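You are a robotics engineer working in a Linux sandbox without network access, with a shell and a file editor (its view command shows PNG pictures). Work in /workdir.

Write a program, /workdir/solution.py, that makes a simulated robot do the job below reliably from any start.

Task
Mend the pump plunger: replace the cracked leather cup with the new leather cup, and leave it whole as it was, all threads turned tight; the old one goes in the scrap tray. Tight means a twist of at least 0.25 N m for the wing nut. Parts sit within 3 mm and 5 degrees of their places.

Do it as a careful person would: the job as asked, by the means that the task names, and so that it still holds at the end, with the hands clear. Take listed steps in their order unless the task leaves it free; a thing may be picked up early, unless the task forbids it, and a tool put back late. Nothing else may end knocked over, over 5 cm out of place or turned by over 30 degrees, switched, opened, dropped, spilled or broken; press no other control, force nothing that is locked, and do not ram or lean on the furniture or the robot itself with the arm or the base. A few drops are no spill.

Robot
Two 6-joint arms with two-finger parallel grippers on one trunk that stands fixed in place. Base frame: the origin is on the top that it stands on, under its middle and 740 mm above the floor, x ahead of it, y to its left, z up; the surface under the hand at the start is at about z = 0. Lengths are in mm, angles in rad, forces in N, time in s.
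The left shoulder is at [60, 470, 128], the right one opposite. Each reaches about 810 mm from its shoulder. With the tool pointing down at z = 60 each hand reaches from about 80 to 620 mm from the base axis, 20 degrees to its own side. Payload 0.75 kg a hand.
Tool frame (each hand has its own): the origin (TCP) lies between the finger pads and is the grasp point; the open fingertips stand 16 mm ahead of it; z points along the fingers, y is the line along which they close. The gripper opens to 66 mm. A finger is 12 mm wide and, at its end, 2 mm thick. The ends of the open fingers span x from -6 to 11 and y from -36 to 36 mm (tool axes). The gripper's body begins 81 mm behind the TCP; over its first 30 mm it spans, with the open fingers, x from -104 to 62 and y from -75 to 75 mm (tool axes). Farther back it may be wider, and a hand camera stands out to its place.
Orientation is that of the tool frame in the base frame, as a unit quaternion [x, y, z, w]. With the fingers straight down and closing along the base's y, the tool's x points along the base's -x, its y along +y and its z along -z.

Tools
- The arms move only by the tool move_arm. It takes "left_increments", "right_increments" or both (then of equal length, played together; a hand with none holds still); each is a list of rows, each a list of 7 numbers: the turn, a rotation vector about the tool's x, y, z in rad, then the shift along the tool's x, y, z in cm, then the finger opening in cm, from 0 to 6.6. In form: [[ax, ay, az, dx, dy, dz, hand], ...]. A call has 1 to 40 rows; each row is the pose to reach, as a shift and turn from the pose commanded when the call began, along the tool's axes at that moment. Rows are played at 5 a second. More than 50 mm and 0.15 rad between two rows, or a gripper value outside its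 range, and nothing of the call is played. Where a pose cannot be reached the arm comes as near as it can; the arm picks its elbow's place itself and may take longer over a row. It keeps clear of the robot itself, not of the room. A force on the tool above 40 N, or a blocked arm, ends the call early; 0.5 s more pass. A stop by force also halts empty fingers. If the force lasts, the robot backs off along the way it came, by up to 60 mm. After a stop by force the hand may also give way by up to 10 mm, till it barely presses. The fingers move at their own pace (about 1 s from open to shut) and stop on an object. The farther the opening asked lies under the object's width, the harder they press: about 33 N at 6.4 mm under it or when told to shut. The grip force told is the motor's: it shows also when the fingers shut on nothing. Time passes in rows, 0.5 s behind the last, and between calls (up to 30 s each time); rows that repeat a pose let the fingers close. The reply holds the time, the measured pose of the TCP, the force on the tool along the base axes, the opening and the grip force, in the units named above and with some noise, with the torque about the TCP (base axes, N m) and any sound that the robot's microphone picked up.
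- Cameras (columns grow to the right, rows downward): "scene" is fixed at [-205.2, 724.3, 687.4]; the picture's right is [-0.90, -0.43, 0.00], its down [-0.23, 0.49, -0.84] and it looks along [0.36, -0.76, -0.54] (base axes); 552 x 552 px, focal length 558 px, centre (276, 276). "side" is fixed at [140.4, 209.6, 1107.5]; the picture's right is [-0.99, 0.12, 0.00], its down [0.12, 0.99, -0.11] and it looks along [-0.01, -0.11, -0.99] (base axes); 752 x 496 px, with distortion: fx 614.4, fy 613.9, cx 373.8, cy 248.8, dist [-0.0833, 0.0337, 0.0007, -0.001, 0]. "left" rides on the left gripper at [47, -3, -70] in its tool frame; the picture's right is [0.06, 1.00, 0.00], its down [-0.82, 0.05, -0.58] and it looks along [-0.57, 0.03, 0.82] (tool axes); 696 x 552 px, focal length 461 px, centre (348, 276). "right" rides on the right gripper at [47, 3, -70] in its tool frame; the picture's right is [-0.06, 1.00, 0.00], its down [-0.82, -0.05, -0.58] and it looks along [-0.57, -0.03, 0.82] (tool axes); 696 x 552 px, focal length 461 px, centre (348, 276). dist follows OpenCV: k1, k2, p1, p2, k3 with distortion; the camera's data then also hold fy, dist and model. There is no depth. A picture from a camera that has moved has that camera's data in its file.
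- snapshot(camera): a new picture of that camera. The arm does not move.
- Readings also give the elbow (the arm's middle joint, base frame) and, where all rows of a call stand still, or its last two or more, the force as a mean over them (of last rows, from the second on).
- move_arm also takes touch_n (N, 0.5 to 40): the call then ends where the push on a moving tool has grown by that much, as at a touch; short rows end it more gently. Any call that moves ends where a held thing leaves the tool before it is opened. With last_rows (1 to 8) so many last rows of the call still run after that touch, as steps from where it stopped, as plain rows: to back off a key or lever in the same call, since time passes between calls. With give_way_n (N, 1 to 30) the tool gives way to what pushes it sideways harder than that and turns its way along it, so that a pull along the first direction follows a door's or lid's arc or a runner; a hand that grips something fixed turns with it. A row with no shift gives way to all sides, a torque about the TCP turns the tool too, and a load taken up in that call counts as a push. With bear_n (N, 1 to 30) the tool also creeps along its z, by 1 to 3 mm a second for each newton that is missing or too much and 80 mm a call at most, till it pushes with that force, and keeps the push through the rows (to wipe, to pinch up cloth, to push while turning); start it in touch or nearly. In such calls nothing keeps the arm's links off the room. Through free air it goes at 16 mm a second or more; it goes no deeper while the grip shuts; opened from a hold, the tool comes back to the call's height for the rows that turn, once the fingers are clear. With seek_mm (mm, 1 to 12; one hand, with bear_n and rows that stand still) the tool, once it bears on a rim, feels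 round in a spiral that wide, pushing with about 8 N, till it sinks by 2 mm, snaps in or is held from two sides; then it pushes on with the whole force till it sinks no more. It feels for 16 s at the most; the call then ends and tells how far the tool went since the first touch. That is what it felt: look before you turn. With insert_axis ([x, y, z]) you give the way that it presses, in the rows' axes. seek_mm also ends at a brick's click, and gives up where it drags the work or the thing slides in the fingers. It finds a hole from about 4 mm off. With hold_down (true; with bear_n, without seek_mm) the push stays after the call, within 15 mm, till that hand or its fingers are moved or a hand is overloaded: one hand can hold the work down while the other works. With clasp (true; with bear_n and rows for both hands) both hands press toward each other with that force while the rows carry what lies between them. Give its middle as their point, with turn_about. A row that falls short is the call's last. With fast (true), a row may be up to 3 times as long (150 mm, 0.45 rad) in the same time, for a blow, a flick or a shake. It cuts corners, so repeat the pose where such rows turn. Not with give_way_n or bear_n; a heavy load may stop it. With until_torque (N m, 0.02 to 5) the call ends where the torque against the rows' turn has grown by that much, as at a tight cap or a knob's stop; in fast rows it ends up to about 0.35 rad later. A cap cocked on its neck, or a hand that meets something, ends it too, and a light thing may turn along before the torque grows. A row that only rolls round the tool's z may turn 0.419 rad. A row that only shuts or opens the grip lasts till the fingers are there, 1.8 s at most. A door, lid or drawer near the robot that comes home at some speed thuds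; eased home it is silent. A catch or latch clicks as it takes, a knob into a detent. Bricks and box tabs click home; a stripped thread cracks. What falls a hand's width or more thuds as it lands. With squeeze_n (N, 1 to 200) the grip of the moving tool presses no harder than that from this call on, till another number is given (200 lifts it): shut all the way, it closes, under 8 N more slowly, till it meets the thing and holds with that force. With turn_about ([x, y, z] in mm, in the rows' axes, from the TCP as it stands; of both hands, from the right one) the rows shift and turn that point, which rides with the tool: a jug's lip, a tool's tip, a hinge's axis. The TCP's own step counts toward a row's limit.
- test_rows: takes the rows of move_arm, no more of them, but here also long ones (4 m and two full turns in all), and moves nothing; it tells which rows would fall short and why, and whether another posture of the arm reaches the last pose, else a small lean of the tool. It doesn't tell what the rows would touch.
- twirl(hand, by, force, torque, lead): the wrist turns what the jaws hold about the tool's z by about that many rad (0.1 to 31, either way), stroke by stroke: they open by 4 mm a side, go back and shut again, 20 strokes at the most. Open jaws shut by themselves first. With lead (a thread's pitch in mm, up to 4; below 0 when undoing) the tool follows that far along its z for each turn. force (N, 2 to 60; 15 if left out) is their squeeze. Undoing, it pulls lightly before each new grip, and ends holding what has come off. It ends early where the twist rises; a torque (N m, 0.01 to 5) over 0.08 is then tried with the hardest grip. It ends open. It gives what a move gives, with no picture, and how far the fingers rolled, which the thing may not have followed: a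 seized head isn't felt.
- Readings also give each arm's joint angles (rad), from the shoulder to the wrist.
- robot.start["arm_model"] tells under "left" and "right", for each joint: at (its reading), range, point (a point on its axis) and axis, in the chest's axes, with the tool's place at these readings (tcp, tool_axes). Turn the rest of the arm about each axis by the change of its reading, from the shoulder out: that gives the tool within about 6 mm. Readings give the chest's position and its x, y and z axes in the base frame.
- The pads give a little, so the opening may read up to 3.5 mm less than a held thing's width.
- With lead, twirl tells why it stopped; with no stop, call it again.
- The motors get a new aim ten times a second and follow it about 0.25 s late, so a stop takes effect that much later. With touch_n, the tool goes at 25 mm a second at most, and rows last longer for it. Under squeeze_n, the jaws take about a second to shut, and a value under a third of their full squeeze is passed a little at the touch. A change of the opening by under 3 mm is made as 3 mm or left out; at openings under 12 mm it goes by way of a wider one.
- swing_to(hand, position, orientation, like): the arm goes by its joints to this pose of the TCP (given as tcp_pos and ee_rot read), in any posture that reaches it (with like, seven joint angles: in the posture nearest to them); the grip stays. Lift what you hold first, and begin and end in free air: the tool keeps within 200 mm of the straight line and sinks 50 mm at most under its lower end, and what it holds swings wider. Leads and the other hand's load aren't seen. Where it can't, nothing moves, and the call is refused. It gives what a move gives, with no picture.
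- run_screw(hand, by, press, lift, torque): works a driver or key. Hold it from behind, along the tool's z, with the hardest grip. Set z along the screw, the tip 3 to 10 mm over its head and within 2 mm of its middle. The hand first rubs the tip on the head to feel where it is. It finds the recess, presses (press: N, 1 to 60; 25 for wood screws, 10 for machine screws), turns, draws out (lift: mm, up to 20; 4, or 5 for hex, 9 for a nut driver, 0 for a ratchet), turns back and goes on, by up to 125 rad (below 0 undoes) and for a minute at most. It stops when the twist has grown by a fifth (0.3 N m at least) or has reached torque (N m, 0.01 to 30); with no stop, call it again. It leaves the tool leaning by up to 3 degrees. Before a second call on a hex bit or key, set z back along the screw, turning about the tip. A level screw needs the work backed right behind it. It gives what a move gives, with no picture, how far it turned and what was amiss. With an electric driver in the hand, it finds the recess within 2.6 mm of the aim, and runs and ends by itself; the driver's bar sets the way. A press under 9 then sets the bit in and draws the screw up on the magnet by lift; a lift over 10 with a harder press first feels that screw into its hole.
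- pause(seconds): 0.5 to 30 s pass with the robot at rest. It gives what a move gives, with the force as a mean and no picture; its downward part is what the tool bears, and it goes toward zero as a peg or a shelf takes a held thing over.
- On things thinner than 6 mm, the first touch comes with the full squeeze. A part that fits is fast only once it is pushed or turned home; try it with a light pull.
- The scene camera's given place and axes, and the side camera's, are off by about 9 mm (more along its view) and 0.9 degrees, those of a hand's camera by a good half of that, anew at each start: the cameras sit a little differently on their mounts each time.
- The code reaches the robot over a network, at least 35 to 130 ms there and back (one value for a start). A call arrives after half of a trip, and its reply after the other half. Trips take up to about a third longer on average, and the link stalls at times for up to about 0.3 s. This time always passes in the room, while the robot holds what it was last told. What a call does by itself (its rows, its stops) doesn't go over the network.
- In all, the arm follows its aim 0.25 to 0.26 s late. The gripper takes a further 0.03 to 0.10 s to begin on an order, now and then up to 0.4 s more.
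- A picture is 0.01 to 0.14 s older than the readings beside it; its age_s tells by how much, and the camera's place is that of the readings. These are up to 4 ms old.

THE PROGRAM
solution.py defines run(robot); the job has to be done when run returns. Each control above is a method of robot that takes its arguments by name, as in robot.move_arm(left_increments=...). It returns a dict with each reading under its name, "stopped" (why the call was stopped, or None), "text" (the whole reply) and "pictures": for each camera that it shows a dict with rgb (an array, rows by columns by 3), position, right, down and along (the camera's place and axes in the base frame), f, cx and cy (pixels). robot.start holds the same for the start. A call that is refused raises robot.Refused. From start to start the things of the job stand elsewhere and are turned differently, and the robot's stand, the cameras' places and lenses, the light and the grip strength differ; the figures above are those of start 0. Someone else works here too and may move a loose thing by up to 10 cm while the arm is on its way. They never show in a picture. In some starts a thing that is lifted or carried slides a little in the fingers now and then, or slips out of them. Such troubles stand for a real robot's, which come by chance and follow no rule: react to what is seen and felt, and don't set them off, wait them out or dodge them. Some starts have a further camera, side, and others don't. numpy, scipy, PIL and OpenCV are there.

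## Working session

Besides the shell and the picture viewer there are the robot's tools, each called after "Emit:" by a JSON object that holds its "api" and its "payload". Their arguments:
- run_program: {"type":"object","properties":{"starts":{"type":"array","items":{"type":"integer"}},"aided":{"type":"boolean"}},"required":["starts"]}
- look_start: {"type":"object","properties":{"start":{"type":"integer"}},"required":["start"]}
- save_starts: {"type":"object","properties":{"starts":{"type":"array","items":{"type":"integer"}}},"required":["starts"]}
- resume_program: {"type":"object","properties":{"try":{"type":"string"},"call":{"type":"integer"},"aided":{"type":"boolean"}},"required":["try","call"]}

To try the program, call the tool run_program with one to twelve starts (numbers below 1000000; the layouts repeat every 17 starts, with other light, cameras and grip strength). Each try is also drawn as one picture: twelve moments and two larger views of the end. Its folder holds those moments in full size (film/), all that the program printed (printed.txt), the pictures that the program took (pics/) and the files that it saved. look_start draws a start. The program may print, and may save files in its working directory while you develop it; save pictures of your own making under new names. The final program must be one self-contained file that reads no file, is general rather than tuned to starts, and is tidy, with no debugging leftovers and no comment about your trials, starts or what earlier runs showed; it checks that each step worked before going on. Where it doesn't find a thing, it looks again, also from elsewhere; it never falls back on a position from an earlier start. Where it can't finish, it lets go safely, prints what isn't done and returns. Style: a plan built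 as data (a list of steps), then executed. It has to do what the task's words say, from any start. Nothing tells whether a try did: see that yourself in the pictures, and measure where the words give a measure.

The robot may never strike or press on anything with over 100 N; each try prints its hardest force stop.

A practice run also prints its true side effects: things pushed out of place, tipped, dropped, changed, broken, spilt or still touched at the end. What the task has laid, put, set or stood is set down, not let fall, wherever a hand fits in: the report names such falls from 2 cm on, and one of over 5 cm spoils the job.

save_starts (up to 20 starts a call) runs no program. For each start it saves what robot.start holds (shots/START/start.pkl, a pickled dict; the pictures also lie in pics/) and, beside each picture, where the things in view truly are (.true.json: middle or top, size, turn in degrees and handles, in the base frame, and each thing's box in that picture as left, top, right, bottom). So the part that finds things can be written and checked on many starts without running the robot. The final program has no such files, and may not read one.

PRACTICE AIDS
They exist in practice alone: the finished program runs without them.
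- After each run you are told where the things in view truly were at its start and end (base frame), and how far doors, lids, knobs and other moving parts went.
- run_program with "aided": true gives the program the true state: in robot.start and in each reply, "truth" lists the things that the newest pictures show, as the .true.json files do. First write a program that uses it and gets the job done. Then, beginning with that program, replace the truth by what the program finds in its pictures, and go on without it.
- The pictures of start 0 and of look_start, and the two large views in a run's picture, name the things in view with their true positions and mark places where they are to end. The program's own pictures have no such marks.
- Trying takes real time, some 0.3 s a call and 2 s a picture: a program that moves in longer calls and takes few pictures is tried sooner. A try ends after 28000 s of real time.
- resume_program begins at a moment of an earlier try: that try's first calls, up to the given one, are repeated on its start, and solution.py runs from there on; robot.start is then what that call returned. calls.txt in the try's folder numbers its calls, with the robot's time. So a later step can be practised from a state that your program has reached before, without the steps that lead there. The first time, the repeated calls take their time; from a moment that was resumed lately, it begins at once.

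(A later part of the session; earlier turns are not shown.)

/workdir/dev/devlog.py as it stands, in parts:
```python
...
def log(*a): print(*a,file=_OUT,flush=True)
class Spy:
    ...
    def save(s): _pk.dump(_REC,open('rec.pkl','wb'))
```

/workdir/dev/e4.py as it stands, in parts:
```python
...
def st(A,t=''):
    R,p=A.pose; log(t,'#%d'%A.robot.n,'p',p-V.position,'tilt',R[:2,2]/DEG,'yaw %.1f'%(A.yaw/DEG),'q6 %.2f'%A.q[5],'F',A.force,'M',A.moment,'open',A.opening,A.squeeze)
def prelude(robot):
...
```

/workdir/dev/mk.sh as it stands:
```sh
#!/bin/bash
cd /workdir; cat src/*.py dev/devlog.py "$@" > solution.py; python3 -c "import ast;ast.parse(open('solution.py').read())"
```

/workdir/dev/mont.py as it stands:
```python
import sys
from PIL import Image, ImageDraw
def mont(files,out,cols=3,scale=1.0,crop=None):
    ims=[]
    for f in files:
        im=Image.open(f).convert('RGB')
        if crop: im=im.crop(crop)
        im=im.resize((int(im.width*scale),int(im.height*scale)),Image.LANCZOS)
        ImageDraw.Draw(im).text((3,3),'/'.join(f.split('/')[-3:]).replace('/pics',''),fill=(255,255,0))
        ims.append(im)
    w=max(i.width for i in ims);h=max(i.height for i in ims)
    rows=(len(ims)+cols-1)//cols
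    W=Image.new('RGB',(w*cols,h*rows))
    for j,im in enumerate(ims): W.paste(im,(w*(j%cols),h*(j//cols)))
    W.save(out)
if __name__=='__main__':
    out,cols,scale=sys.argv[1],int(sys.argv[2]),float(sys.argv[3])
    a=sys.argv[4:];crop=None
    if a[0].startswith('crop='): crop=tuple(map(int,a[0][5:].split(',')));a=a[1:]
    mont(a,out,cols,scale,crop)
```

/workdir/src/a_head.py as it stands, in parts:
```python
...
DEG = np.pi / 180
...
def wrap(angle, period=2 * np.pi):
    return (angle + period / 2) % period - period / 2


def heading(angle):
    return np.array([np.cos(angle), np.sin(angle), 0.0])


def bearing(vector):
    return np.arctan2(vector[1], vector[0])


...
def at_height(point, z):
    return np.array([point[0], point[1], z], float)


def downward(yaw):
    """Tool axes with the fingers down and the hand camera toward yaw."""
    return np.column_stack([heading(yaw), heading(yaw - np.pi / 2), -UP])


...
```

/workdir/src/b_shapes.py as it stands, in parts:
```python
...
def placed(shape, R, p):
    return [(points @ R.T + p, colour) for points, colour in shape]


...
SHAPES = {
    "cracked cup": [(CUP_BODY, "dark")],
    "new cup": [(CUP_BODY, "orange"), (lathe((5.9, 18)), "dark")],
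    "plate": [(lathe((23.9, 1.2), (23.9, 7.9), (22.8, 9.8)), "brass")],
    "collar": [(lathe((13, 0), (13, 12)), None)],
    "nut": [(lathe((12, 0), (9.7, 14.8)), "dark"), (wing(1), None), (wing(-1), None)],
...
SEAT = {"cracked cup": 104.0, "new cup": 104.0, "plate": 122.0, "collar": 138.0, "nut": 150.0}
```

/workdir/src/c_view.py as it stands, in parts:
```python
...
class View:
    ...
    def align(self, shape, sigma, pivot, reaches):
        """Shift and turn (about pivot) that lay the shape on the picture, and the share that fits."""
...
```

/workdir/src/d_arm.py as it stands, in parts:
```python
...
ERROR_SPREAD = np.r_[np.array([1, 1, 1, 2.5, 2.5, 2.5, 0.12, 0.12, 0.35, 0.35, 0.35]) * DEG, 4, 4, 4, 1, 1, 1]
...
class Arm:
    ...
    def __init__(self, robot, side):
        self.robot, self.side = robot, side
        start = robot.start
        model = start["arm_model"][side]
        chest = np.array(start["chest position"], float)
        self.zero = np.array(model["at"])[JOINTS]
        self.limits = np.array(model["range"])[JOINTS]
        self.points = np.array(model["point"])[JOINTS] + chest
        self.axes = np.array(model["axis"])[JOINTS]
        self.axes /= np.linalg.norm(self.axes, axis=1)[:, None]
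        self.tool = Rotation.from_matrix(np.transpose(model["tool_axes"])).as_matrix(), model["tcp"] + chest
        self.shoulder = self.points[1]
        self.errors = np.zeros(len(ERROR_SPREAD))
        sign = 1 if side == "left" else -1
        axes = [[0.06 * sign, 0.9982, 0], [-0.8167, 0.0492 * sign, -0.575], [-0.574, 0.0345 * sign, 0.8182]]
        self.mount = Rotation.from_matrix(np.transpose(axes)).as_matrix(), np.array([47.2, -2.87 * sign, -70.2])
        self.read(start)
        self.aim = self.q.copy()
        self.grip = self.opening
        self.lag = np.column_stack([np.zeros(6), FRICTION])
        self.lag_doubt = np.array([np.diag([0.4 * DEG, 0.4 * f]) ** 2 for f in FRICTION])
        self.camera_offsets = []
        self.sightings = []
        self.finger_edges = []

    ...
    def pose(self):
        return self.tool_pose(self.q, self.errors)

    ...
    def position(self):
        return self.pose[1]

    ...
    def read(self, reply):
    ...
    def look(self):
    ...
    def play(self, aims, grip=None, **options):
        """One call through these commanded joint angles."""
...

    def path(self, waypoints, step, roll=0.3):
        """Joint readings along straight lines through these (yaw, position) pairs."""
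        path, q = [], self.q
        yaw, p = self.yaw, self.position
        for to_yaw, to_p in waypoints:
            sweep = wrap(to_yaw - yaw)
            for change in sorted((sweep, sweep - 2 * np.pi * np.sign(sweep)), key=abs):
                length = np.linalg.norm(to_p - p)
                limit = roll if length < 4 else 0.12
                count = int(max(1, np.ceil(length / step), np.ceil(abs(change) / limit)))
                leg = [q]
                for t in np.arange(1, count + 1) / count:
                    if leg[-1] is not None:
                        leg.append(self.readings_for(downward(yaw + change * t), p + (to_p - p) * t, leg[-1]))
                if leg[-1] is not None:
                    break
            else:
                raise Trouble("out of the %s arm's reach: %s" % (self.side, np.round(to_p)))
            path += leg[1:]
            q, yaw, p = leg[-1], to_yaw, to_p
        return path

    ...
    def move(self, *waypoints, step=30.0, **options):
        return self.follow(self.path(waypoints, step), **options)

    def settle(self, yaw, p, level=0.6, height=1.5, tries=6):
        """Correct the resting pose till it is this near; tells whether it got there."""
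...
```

```bash
cd /workdir; cat $(ls -d runs/* | tail -1)/out.txt
```

```text
 #2 p [-21.29  65.42 258.03] tilt [0.14 0.05] yaw 106.2 q6 0.01 F [ 2.2 -7.3  2.5] M [0.13 0.09 0.  ] open 66.0 0.1
sight [11.08  0.36 -0.61] [ 0.5 -2.8  1.3] 0.83
  cal [-0.03 -0.09 -0.06  2.79  0.36  0.01  0.    0.    0.06  0.01 -0.  ] [ 0.01  0.04 -0.36  0.    0.    0.02] [178.51  39.49   0.  ] 226.00094177697767
 #4 p [-57.09   5.68 218.67] tilt [0.55 0.24] yaw 174.7 q6 1.34 F [-0.3  6.3 -3. ] M [0.07 0.   0.02] open 66.0 0.0
sight [-2.13  1.01 -2.55] [0.36 0.22 0.26] 0.83
  cal [-0.01 -0.22 -0.21  2.31  0.36 -1.69 -0.08 -0.01  0.4   0.68 -0.17] [-3.39 -1.05  0.92  0.    0.   -0.23] [177.58  37.99   0.  ] 224.44693359866926
 #6 p [ 35.9   50.37 218.94] tilt [-0.08 -0.  ] yaw 54.8 q6 -0.97 F [ 3.4 -8.7  1.6] M [0.07 0.09 0.01] open 66.0 0.0
sight [ 0.08 -0.57  0.06] [ 0.14 -0.47  0.02] 0.92
  cal [-0.   -0.01 -0.34  2.32  0.4  -1.83 -0.04  0.    0.47  0.56 -0.15] [-3.24 -0.94  0.98  0.    0.    0.22] [177.39  37.18   0.  ] 224.24597310839795
 #8 p [ -7.82  28.84 205.42] tilt [-0.2  -0.07] yaw 105.9 q6 0.04 F [-0.3 -0.2  2.6] M [ 0.2  -0.02 -0.06] open 66.0 0.0
sight [ 0.4  -0.47 -0.89] [ 0.23 -0.03  0.1 ] 0.8
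  cal [ 0.   -0.03 -0.29  2.27  0.31 -1.51 -0.04  0.    0.56  0.57 -0.12] [-3.23 -0.82  0.91 -0.   -0.    0.5 ] [177.91  36.99   0.  ] 224.60958726690058
above #10 p [  0.85   0.19 200.73] tilt [0.16 0.31] yaw 135.0 q6 0.55 F [-3.   7.7 -3.4] M [-0.13  0.04 -0.03] open 44.0 0.1
settled #11 p [ -0.35  -0.42 200.71] tilt [-0.14  0.14] yaw 135.0 q6 0.55 F [ 2.  -6.5  1.7] M [ 0.17 -0.01 -0.03] open 44.0 0.1
down #12 p [  0.16  -0.09 170.76] tilt [-0.14  0.04] yaw 135.1 q6 0.55 F [ 0.4 -0.2  2.7] M [0.16 0.07 0.  ] open 44.0 0.0
settled #13 p [  0.07   0.19 168.62] tilt [-0.13  0.18] yaw 135.1 q6 0.55 F [ 0.9 -3.9  1.1] M [ 0.12  0.09 -0.02] open 44.0 0.0
lag [[-0.15 -0.19  0.06  0.39 -0.04 -0.08]
 [ 0.12  0.59  0.41  0.13  0.22  0.15]]
shut #15 p [  0.58  -0.26 167.35] tilt [0.18 0.07] yaw 135.3 q6 0.55 F [ 1.1 -2.5 -0.3] M [-0.07  0.1   0.  ] open 22.8 32.7
turn #17 p [  0.76  -0.07 167.48] tilt [0.28 0.03] yaw 146.2 q6 0.74 F [ 1.  -2.6  3.9] M [-0.07  0.15 -0.05] open 22.8 33.2
turn #18 p [  0.78   0.16 167.39] tilt [0.3  0.03] yaw 157.1 q6 0.93 F [-0.2 -0.9  1.2] M [-0.16 -0.15 -0.09] open 22.8 33.0
turn #19 p [  0.92   0.44 167.65] tilt [ 0.29 -0.01] yaw 168.8 q6 1.14 F [ 2.3 -4.1  6. ] M [ 0.04  0.08 -0.04] open 22.8 33.1
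turn #20 p [  0.92   0.67 167.6 ] tilt [ 0.26 -0.02] yaw -179.5 q6 1.34 F [ 3.  -6.3  7.1] M [ 0.31  0.05 -0.05] open 22.8 33.2
turn #21 p [  0.78   0.86 167.74] tilt [ 0.25 -0.01] yaw -168.3 q6 1.54 F [ 0.5 -0.6  1.7] M [-0.2  -0.15 -0.04] open 22.8 32.9
turn #22 p [  0.87   1.03 167.68] tilt [0.18 0.01] yaw -156.9 q6 1.73 F [ 0.6 -1.1  5.4] M [-0.08 -0.06 -0.06] open 22.8 33.1
turn #23 p [  0.79   1.26 167.72] tilt [0.15 0.07] yaw -144.9 q6 1.94 F [-1.   2.4 -0.1] M [-0.23  0.02 -0.07] open 22.8 32.7
turn #24 p [  0.58   1.37 167.76] tilt [0.14 0.13] yaw -134.0 q6 2.13 F [-0.7  2.2  0.2] M [-0.25 -0.19 -0.08] open 22.8 33.4
{'name': 'wing nut', 'centre': [184.0, 42.0, 163.0], 'size': [55.0, 24.0, 26.0], 'yaw': -134.0, 'tilt': 0, 'foot_top_z': [150.0, 176.0]}
```

```bash
cd /workdir; cat > dev/e5.py <<'E'
def run(robot):
    robot=Spy(robot)
    try: run2(robot)
    finally: robot.save()
def run2(robot):
    A,V,y0=prelude(robot)
    w=robot.truth['wing nut']['yaw']*DEG; yaw=y0+wrap(w-y0,np.pi)
    sg=1 if A.side=='left' else -1
    if wrap(yaw-y0)>-.3: yaw-=np.pi
    def tcp(z): return at_height(V.position,z+16)
    A.move((yaw,tcp(185)),grip=66); A.settle(yaw,tcp(185)); st(A,'settled')
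    z=152.5
    A.move((yaw,tcp(z)),step=10); A.settle(yaw,tcp(z)); st(A,'down')
    for k in range(24):
        A.play([A.aim],grip=0); st(A,'shut')
        A.move((yaw+np.pi/2,tcp(z+.4)),(yaw+np.pi,tcp(z+.8)),free=False); st(A,'turned')
        h=A.position[2]; aim=A.aim.copy()
        A.move((yaw+np.pi,tcp(z+9)),free=False,step=3); st(A,'pulled'); A.look(); t=robot.truth['wing nut']; log(k,t['centre'],t['yaw'],t['tilt'],t['foot_top_z'])
        if A.position[2]-h>5: break
        z=t['foot_top_z'][0]+2.5
        A.move((yaw+np.pi,tcp(z)),free=False)
        A.play([A.aim],grip=66); st(A,'open')
        A.move((yaw+np.pi/2,tcp(z)),(yaw,tcp(z))); A.settle(yaw,tcp(z),level=1)
    A.move((A.yaw,tcp(200))); A.look()
    A.move((A.yaw,tcp(200)+heading(A.yaw)*30)); A.look()
E
dev/mk.sh dev/e4.py dev/e5.py; python3 dev/mont.py v/a.png 2 1 $(ls runs/005_start0/pics/*_left.png | tail -3 | head -2)
```

```text
(no output)
```

View /workdir/v/a.png

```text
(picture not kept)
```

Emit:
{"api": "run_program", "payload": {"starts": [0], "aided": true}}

```text
start 0: the program crashed; ended at 29 s after 18 calls; force stops 0; side effects: pl nut is still touched; picture: runs/006_start0/film.png
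truly, at the start (base frame, mm): new leather cup middle [84.0, 110.0, 9.0], turned 133.0 degrees; follower plate middle [184.0, 42.0, 130.0], turned 135.0 degrees; spacer collar middle [184.0, 42.0, 144.0], turned 135.0 degrees; wing nut middle [184.0, 42.0, 163.0], turned 135.0 degrees; cracked leather cup middle [184.0, 42.0, 113.0], turned 135.0 degrees; scrap top [294.0, -137.0, 4.0], turned 121.0 degrees; scrap tray middle [294.0, -137.0, 14.0], turned 121.0 degrees; pump grease tin middle [240.0, -325.0, 35.0], turned 155.0 degrees; pipe paste tin middle [71.0, -212.0, 25.0], turned 155.0 degrees
truly, at the end (base frame, mm): new leather cup middle [84.0, 110.0, 9.0], turned 133.0 degrees; follower plate middle [184.0, 42.0, 130.0], turned 135.0 degrees; spacer collar middle [184.0, 42.0, 144.0], turned 135.0 degrees; wing nut middle [184.0, 42.0, 163.0], turned 135.0 degrees; cracked leather cup middle [184.0, 42.0, 113.0], turned 135.0 degrees; scrap top [294.0, -137.0, 4.0], turned 121.0 degrees; scrap tray middle [294.0, -137.0, 14.0], turned 121.0 degrees; pipe paste tin middle [71.0, -212.0, 25.0], turned 155.0 degrees; pump grease tin middle [240.0, -325.0, 35.0], turned 155.0 degrees; leaflet middle [-187.0, -62.0, 133.0], turned 138.0 degrees
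Traceback (most recent call last):
  File "solution.py", line 614, in run
    try: run2(robot)
         ~~~~^^^^^^^
  File "solution.py", line 627, in run2
    A.move((yaw+np.pi/2,tcp(z+.4)),(yaw+np.pi,tcp(z+.8)),free=False); st(A,'turned')
    ~~~~~~^^^^^^^^^^^^^^^^^^^^^^^^^^^^^^^^^^^^^^^^^^^^^^^^^^^^^^^^^^
  File "solution.py", line 540, in move
    return self.follow(self.path(waypoints, step), **options)
           ~~~~~~~~~~~^^^^^^^^^^^^^^^^^^^^^^^^^^^^^^^^^^^^^^^
  File "solution.py", line 522, in follow
    reply = self.play(aims[first:first + 40], grip, **options)
  File "solution.py", line 477, in play
    reply = self.robot.move_arm(**{self.side + "_increments": rows}, **options)
  File "solution.py", line 568, in f
    try: r=getattr(s.r,name)(**kw)
           ~~~~~~~~~~~~~~~~~^^^^^^
Refused: row 1 steps farther than a row can; nothing moved
```

```bash
cd /workdir; tail -n +13 $(ls -d runs/* | tail -1)/out.txt | grep -v '^open\|^shut' | cut -c1-170
```

```text
settled #13 p [ -0.37   0.13 200.48] tilt [ 0.06 -0.  ] yaw -45.1 q6 -2.60 F [ 2.2 -9.8  0.9] M [-0.13 -0.06  0.02] open 66.0 0.1
down #16 p [  0.11  -0.07 167.61] tilt [ 0.07 -0.01] yaw -44.8 q6 -2.59 F [ 0.4 -4.2  1.7] M [ 0.14  0.06 -0.02] open 66.0 0.0
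#18 REFUSED move_arm row 1 steps farther than a row can; nothing moved
```

```bash
cd /workdir; python3 - <<'E'
import re
s=open('src/d_arm.py').read()
s=s.replace("def path(self, waypoints, step, roll=0.3):","def path(self, waypoints, step):")
s=s.replace("""                length = np.linalg.norm(to_p - p)
                limit = roll if length < 4 else 0.12
                count = int(max(1, np.ceil(length / step), np.ceil(abs(change) / limit)))
""","""                count = int(max(1, np.ceil(np.linalg.norm(to_p - p) / step), np.ceil(abs(change) / 0.125)))
""")
s=s.replace("""    def path(self,""","""    def spin(self, angle, step=0.4, **options):
        \"\"\"Turn the wrist alone, anticlockwise as seen from above.\"\"\"
        count = int(np.ceil(abs(angle) / step))
        rows = [[0, 0, -float(angle) * k / count, 0, 0, 0, self.grip / 10] for k in range(1, count + 1)]
        reply = self.robot.move_arm(**{self.side + "_increments": rows}, **options)
        self.read(reply)
        self.aim[5] = self.q[5] if reply["stopped"] else self.aim[5] + self.sense * angle
        return reply

    def path(self,""")
s=s.replace("""        self.errors = np.zeros(len(ERROR_SPREAD))
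""","""        self.sense = -np.sign(self.axes[5] @ self.tool[0][:, 2])
        self.errors = np.zeros(len(ERROR_SPREAD))
""")
open('src/d_arm.py','w').write(s)
s=open('dev/e5.py').read()
s=s.replace("A.move((yaw+np.pi/2,tcp(z+.4)),(yaw+np.pi,tcp(z+.8)),free=False)","A.spin(np.pi)").replace("A.move((yaw+np.pi/2,tcp(z)),(yaw,tcp(z)));","A.spin(-np.pi);")
open('dev/e5.py','w').write(s)
E
dev/mk.sh dev/e4.py dev/e5.py
```

```text
(no output)
```

Emit:
{"api": "run_program", "payload": {"starts": [0], "aided": true}}

```text
start 0: the program ran to its end; ended at 165 s after 128 calls; force stops 0; side effects: pl nut is still touched; picture: runs/007_start0/film.png
truly, at the start (base frame, mm): new leather cup middle [84.0, 110.0, 9.0], turned 133.0 degrees; follower plate middle [184.0, 42.0, 130.0], turned 135.0 degrees; spacer collar middle [184.0, 42.0, 144.0], turned 135.0 degrees; wing nut middle [184.0, 42.0, 163.0], turned 135.0 degrees; cracked leather cup middle [184.0, 42.0, 113.0], turned 135.0 degrees; scrap top [294.0, -137.0, 4.0], turned 121.0 degrees; scrap tray middle [294.0, -137.0, 14.0], turned 121.0 degrees; pump grease tin middle [240.0, -325.0, 35.0], turned 155.0 degrees; pipe paste tin middle [71.0, -212.0, 25.0], turned 155.0 degrees
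truly, at the end (base frame, mm): new leather cup middle [84.0, 110.0, 9.0], turned 133.0 degrees; follower plate middle [184.0, 42.0, 130.0], turned 135.0 degrees; spacer collar middle [184.0, 42.0, 144.0], turned 135.0 degrees; wing nut middle [161.0, 63.0, 212.0], turned -68.0 degrees; cracked leather cup middle [184.0, 42.0, 113.0], turned 135.0 degrees; scrap top [294.0, -137.0, 4.0], turned 121.0 degrees; pump grease tin middle [240.0, -325.0, 35.0], turned 155.0 degrees; scrap tray middle [294.0, -137.0, 14.0], turned 121.0 degrees; pipe paste tin middle [71.0, -212.0, 25.0], turned 155.0 degrees; leaflet middle [-187.0, -62.0, 133.0], turned 138.0 degrees
```

```bash
cd /workdir; tail -n +13 $(ls -d runs/* | tail -1)/out.txt | grep -v '^open\|^shut' | cut -c1-170
```

```text
settled #11 p [ -0.07  -0.01 201.06] tilt [0.24 0.07] yaw -45.2 q6 -2.60 F [ 1.  -2.3  0.9] M [ 0.14  0.1  -0.03] open 66.0 0.1
down #17 p [  0.57  -0.18 167.77] tilt [0.13 0.03] yaw -45.2 q6 -2.60 F [ 1.1 -2.8 -1.1] M [0.2  0.04 0.05] open 66.0 0.0
turned #19 p [ -2.01   2.3  168.68] tilt [-0.28  0.38] yaw 133.7 q6 0.53 F [-0.5  1.   0.2] M [ 0.2   0.13 -0.07] open 21.4 32.9
pulled #20 p [ -2.04   2.1  168.74] tilt [-0.52  1.24] yaw 134.5 q6 0.54 F [-2.4  7.6 -8.8] M [-0.25  0.03 -0.04] open 21.4 33.1
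0 [184.0, 42.0, 164.0] -67.0 0 [151.0, 177.0]
turned #29 p [ -0.48   0.84 170.31] tilt [-0.38 -0.18] yaw 134.6 q6 0.54 F [0.4 1.4 1.1] M [ 0.    0.04 -0.02] open 21.4 33.2
pulled #30 p [ -0.59   0.64 170.51] tilt [-0.19  0.63] yaw 134.8 q6 0.54 F [ -1.2   6.1 -11.6] M [-0.34 -0.04  0.  ] open 21.4 33.2
1 [184.0, 42.0, 164.0] 112.0 0 [152.0, 177.0]
turned #38 p [ -0.93   1.29 170.74] tilt [-0.08  0.34] yaw 134.3 q6 0.53 F [-0.4  0.3  4.8] M [ 0.13  0.23 -0.02] open 21.4 32.9
pulled #39 p [ -0.84   0.9  170.93] tilt [-0.49  1.16] yaw 134.6 q6 0.54 F [ -2.4   7.1 -13.2] M [-0.26 -0.15 -0.05] open 21.4 33.1
2 [184.0, 42.0, 165.0] -69.0 0 [152.0, 178.0]
turned #47 p [  0.33   0.29 172.2 ] tilt [-0.27 -0.19] yaw 134.7 q6 0.54 F [ 1.7 -3.2  0.8] M [-0.2  -0.07 -0.03] open 21.4 32.9
pulled #48 p [  0.25   0.09 172.26] tilt [-0.25  0.44] yaw 134.9 q6 0.54 F [ -1.1   4.5 -10.6] M [-0.37 -0.05  0.  ] open 21.4 32.6
3 [184.0, 42.0, 166.0] 112.0 0 [153.0, 179.0]
turned #54 p [ -0.32   0.51 171.16] tilt [ 0.02 -0.04] yaw 134.3 q6 0.53 F [ 2.4 -5.6  0.1] M [-0.19  0.1  -0.05] open 21.4 32.8
pulled #55 p [ -0.22   0.32 171.42] tilt [-0.19  0.79] yaw 134.7 q6 0.54 F [ -0.6   3.2 -17.5] M [-0.31 -0.17 -0.09] open 21.4 32.7
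4 [184.0, 42.0, 167.0] -69.0 0 [154.0, 180.0]
turned #63 p [ -0.79   0.82 174.22] tilt [-0.07 -0.1 ] yaw 134.6 q6 0.54 F [-1.8  6.3 -3.2] M [-0.17 -0.05 -0.08] open 21.4 33.1
pulled #64 p [ -0.74   0.61 174.2 ] tilt [-0.31  0.72] yaw 134.7 q6 0.54 F [-2.4  5.2 -5.6] M [-0.33  0.01 -0.04] open 21.4 32.5
5 [184.0, 42.0, 168.0] 111.0 0 [155.0, 181.0]
turned #71 p [ -0.33   0.44 173.82] tilt [-0.08  0.07] yaw 133.6 q6 0.52 F [-0.8  5.4  0.6] M [-0.24 -0.02 -0.02] open 21.4 32.7
pulled #72 p [ -0.64   0.76 175.64] tilt [-0.21  0.45] yaw 134.2 q6 0.53 F [ -0.9   2.2 -22. ] M [-0.27 -0.19 -0.13] open 21.4 33.1
6 [184.0, 42.0, 169.0] -69.0 0 [156.0, 182.0]
turned #80 p [ -0.11   0.39 174.66] tilt [-0.02  0.3 ] yaw 134.2 q6 0.53 F [-2.2  9.6  2. ] M [-0.17  0.08 -0.08] open 21.4 32.7
pulled #81 p [ -0.74   0.85 176.09] tilt [-0.13  0.52] yaw 134.7 q6 0.54 F [  0.9  -3.6 -15.3] M [-0.06 -0.13 -0.1 ] open 21.4 33.6
7 [184.0, 42.0, 170.0] 112.0 0 [157.0, 183.0]
turned #90 p [ -0.45   0.93 173.91] tilt [-0.28  0.15] yaw 134.4 q6 0.53 F [-0.6  3.7  3.8] M [-0.14  0.16 -0.03] open 21.4 33.6
pulled #91 p [ -0.57   0.75 175.  ] tilt [-0.24  1.35] yaw 134.3 q6 0.54 F [ -1.4   8.  -14.4] M [-0.3   0.01 -0.06] open 21.4 33.2
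8 [184.0, 42.0, 171.0] -69.0 0 [158.0, 184.0]
turned #98 p [ -0.78   1.08 177.92] tilt [ 0.19 -0.03] yaw 133.8 q6 0.53 F [ 1.2 -2.7 -0.3] M [ 0.08  0.02 -0.04] open 21.4 33.3
pulled #99 p [ -0.63   0.79 178.  ] tilt [-0.36  0.84] yaw 134.8 q6 0.54 F [-2.6  6.6 -6.9] M [-0.31 -0.14 -0.07] open 21.4 33.2
9 [184.0, 42.0, 171.0] 112.0 0 [159.0, 184.0]
turned #106 p [ -0.95   1.13 178.71] tilt [-0.2   0.08] yaw 133.8 q6 0.52 F [ 0.1 -1.1  1.8] M [ 0.17 -0.01 -0.03] open 21.4 33.9
pulled #107 p [ -0.95   0.96 178.83] tilt [-0.35  0.75] yaw 134.5 q6 0.54 F [ -2.2   5.7 -14. ] M [-0.31 -0.02 -0.07] open 21.4 33.5
10 [184.0, 42.0, 172.0] -68.0 0 [159.0, 185.0]
turned #114 p [ -0.8    1.05 179.34] tilt [-0.27  0.11] yaw 133.7 q6 0.52 F [-1.2  4.9  4. ] M [ 0.12  0.22 -0.03] open 21.4 33.0
pulled #115 p [ -0.85   0.73 179.45] tilt [-0.3   1.14] yaw 134.6 q6 0.54 F [-0.8  4.9 -9.9] M [-0.24 -0.08 -0.01] open 21.4 33.3
11 [184.0, 42.0, 173.0] 112.0 0 [160.0, 186.0]
turned #122 p [ -0.45   0.47 178.09] tilt [-0.02  0.31] yaw 134.1 q6 0.53 F [0.2 4.3 2.2] M [ 0.15  0.04 -0.03] open 21.4 33.4
pulled #123 p [ -0.85   0.64 186.68] tilt [-0.09  0.34] yaw 135.1 q6 0.55 F [ 0.2  0.7 -4.1] M [-0.14 -0.1   0.  ] open 21.4 33.0
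12 [184.0, 42.0, 182.0] -68.0 1 [169.0, 195.0]
```

```bash
cd /workdir; ls -la --time-style=full-iso runs/007_start0/pics | sed -n '4p;$p'; python3 dev/mont.py v/a.png 2 1 $(ls runs/007_start0/pics/*_left.png | tail -4)
```

```text
-rw-r--r-- 1 agent agent    192 1970-01-01 00:00:00.000000000 +0000 000_left.json
-rw-r--r-- 1 agent agent 439936 1970-01-01 00:00:00.000000000 +0000 154_left.png
```

View /workdir/v/a.png

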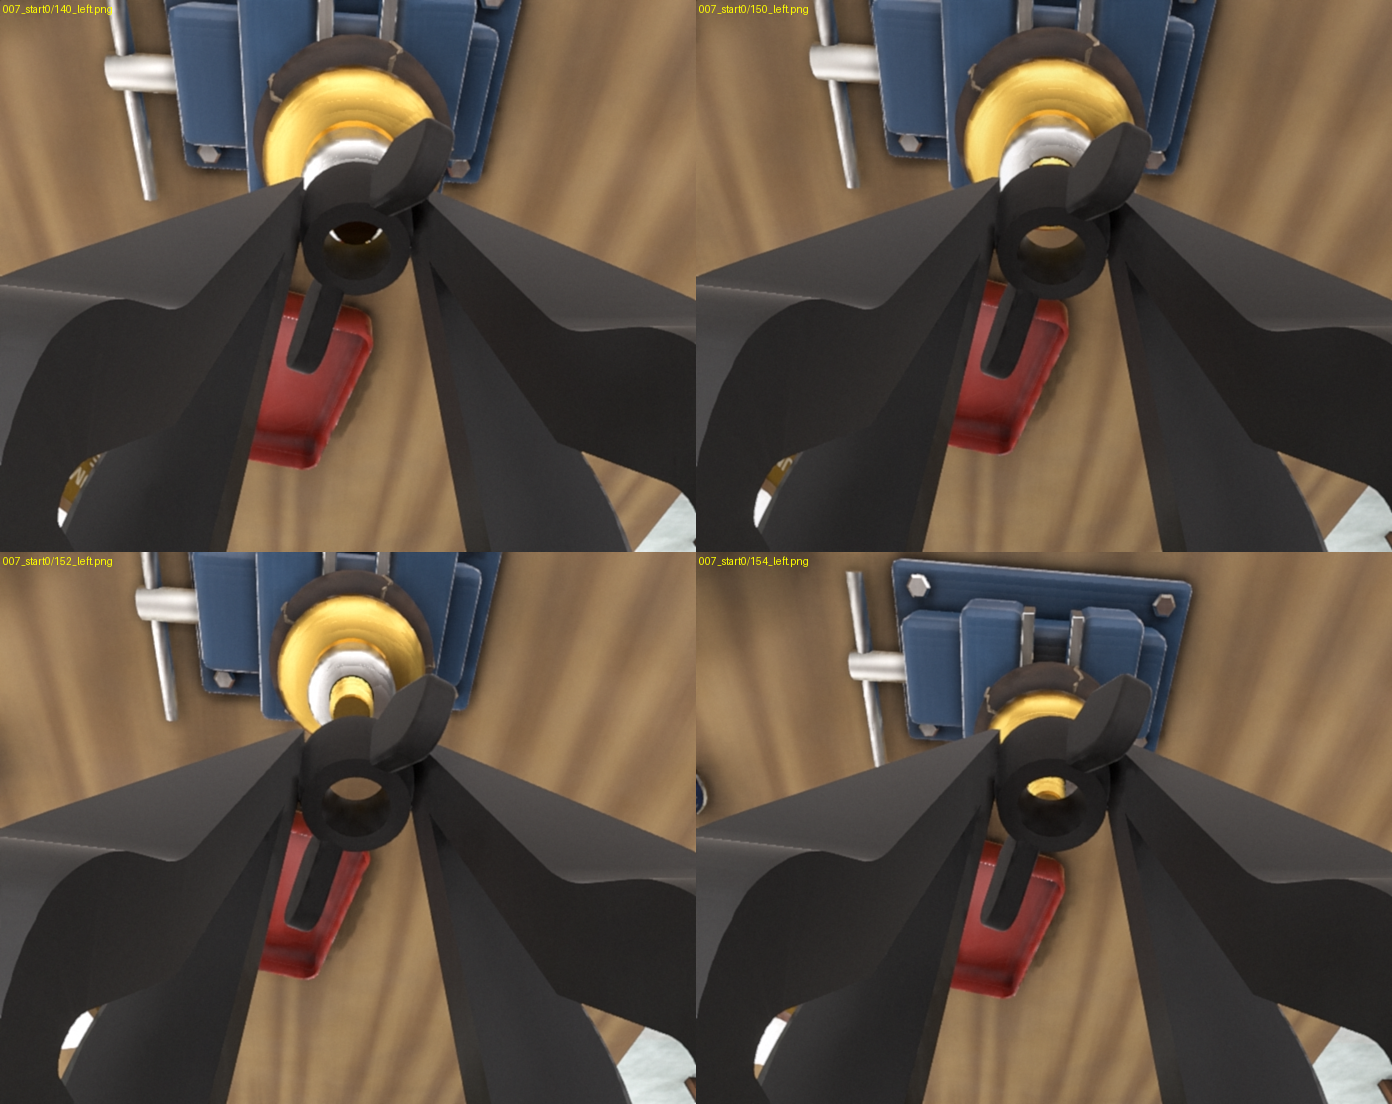

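```bash
cd /workdir; cat > dev/e6.py <<'E'
def run(robot):
    robot=Spy(robot)
    try: run2(robot)
    finally: robot.save()
TN={'nut':'wing nut','collar':'spacer collar','plate':'follower plate','cracked cup':'cracked leather cup','new cup':'new leather cup'}
def run2(robot):
    A,V,y0=prelude(robot)
    c0=at_height(robot.truth['wing nut']['centre'],0)
    def tr(n):
        t=robot.truth[TN[n]]; log('   truth',n,np.array(t['centre'])-c0,t['yaw'],t['tilt'],t['foot_top_z'])
    w=robot.truth['wing nut']['yaw']*DEG+22.5*DEG; yaw=y0+wrap(w-y0,np.pi)
    if wrap(yaw-y0)>-.3: yaw-=np.pi
    def tcp(z,p=None): return at_height(V.position if p is None else p,z+16)
    A.move((yaw,tcp(185)),grip=66); A.settle(yaw,tcp(185))
    z=152.5
    A.move((yaw,tcp(z)),step=10); A.settle(yaw,tcp(z)); st(A,'down')
    for k in range(24):
        A.play([A.aim],grip=0); 
        if k==0:
            st(A,'shut')
            for j in range(4): A.spin(.05); st(A,'break')
            A.spin(np.pi-.2)
        else: A.spin(np.pi)
        z+=.875
        if k>=9:
            h=A.position[2]; st(A,'turned')
            A.move((yaw+np.pi,tcp(z+9)),free=False,step=3); st(A,'pulled')
            if A.position[2]-h>5: break
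            A.move((yaw+np.pi,tcp(z)),free=False)
        A.play([A.aim],grip=66); A.spin(-np.pi); A.settle(yaw,tcp(z),level=1,tries=2)
        if k in(0,5,9): A.look(); tr('nut')
    log('off after',k+1); V.stack.remove('nut')
    u=heading(y0); v=heading(y0-np.pi/2)
    spots={'nut':V.position+u*150+v*60,'collar':V.position+u*220+v*0,'plate':V.position+u*220+v*80,'cracked cup':V.position+u*140+v*150}
    def down(n,yaw):
        p=spots[n]
        A.move((A.yaw,at_height(A.position,215))); A.look(); tr(n)
        A.move((yaw,at_height(p,215)),(yaw,tcp(40,p))); A.look()
        A.move((yaw,tcp(10,p)),step=10); st(A,'near table')
        A.move((yaw,tcp(-3,p)),step=2,free=False); st(A,'on table'); A.look(); tr(n)
        A.move((yaw,A.position),free=False,rest=0); A.play([A.aim],grip=66); st(A,'opened')
        A.move((yaw,tcp(40,p)),step=15); A.look(); tr(n)
        A.move((yaw,tcp(100,p+heading(yaw)*40))); A.look()
        A.move((yaw,tcp(200,p)))
    down('nut',y0)
    for n,sq in(('collar',20),('plate',20),('cracked cup',12)):
        A.move((y0,tcp(200)+u*20)); A.look()
        A.move((y0,tcp(180))); A.settle(y0,tcp(180)); A.move((y0,tcp(SEAT[n]+2.5)),step=10); A.settle(y0,tcp(SEAT[n]+2.5)); st(A,'at '+n); A.look()
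        A.play([A.aim],grip=0,squeeze_n=sq); st(A,'shut'); A.look()
        A.move((y0,tcp(175)),step=6,free=False); st(A,'lifted'); V.stack.remove(n)
        down(n,y0)
    for dy,back,z in((0,20,216),(0,60,216),(1,60,190)):
        A.move((y0+dy,at_height(V.position+heading(y0+dy)*back,z))); A.look()
    robot.snapshot(camera='scene'); robot.snapshot(camera='side')
    _pk.dump(({k:v for k,v in A.__dict__.items() if k!='robot'},V.position,V.yaw,spots,y0),open('state.pkl','wb')) if False else None
    spots['new cup']=at_height(robot.truth['new leather cup']['centre'],0)-c0+V.position
    for n,sq in(('new cup',12),('plate',20),('collar',20),('nut',200)):
        p=spots[n]; yw=y0 if n!='new cup' else bearing(V.position-p)
        A.move((yw,tcp(200,p)),(yw,tcp(45,p)),grip=66); vw=A.look()
        if n in('new cup','plate'):
            x,fit=vw.align(placed(SHAPES[n],np.eye(3),p),[10,10,3,.01,.01,1e-4],p,(30,16,8,4,3)); log('align',n,x[:3],fit); p=p+x[:3]
        A.move((yw,tcp(25,p))); A.settle(yw,tcp(25,p)); A.move((yw,tcp(2.5+p[2],p)),step=8); A.settle(yw,tcp(2.5+p[2],p)); st(A,'at '+n); A.look()
        A.play([A.aim],grip=0,squeeze_n=sq); st(A,'shut'); 
        off=A.pose[0].T@(p-A.position); off[1]=0; log('off',off)
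        A.move((yw,tcp(200,p))); A.look(); tr(n)
        yw=y0 if n!='nut' else y0+np.pi/2
        def at(z): return at_height(V.position,z)-downward(yw)@off
        A.move((yw,at(205)-heading(yw)*20)); A.look()
        A.move((yw,at(170))); A.settle(yw,at(168),level=.4,tries=8); st(A,'hover'); A.look(); tr(n)
        A.move((yw,at(156)),step=2,free=False); st(A,'entered?'); A.look(); tr(n)
        if n=='nut': break
        if A.position[2]-at(156)[2]>4:
            A.play([A.aim]*5,bear_n=8,seek_mm=4); st(A,'sought'); A.look(); tr(n)
        A.move((yw,at(SEAT[n]-4)),step=5,free=False); st(A,'seated'); A.look(); tr(n)
        A.move((yw,A.position),free=False,rest=0); A.play([A.aim],grip=66)
        A.move((yw,tcp(200))); A.look(); tr(n)
    yaw=yw; z=A.position[2]-16
    for k in range(16):
        A.spin(-np.pi,until_torque=.3); st(A,'screwed'); 
        stop=A.reply['stopped']
        if k<3: A.look(); tr('nut')
        if stop: break
        z-=.875
        A.play([A.aim],grip=66); A.spin(np.pi); A.settle(yaw,tcp(z),level=1,tries=2); A.play([A.aim],grip=0)
    A.look(); tr('nut')
    for j in range(6): A.spin(-.04); st(A,'tight')
    A.look(); tr('nut')
    A.play([A.aim],grip=66); A.move((A.yaw,tcp(200))); A.look(); tr('nut')
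E
dev/mk.sh dev/e4.py dev/e6.py
```

```text
(no output)
```

Emit:
{"api": "run_program", "payload": {"starts": [0], "aided": true}}

```text
start 0: the program ran to its end; ended at 656 s after 420 calls; force stops 16, the hardest at 53 N; side effects: none; picture: runs/008_start0/film.png
truly, at the start (base frame, mm): new leather cup middle [84.0, 110.0, 9.0], turned 133.0 degrees; follower plate middle [184.0, 42.0, 130.0], turned 135.0 degrees; spacer collar middle [184.0, 42.0, 144.0], turned 135.0 degrees; wing nut middle [184.0, 42.0, 163.0], turned 135.0 degrees; cracked leather cup middle [184.0, 42.0, 113.0], turned 135.0 degrees; scrap top [294.0, -137.0, 4.0], turned 121.0 degrees; scrap tray middle [294.0, -137.0, 14.0], turned 121.0 degrees; pump grease tin middle [240.0, -325.0, 35.0], turned 155.0 degrees; pipe paste tin middle [71.0, -212.0, 25.0], turned 155.0 degrees
truly, at the end (base frame, mm): new leather cup middle [75.0, -19.0, 24.0], turned -24.0 degrees; follower plate middle [184.0, 42.0, 130.0], turned 129.0 degrees; spacer collar middle [184.0, 42.0, 144.0], turned 120.0 degrees; wing nut middle [184.0, 42.0, 172.0], turned -108.0 degrees; cracked leather cup middle [184.0, 42.0, 113.0], turned 132.0 degrees; scrap top [294.0, -137.0, 4.0], turned 121.0 degrees; scrap tray middle [294.0, -137.0, 14.0], turned 121.0 degrees; pump grease tin middle [240.0, -325.0, 35.0], turned 155.0 degrees; pipe paste tin middle [71.0, -212.0, 25.0], turned 155.0 degrees; leaflet middle [-187.0, -62.0, 133.0], turned 138.0 degrees
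```

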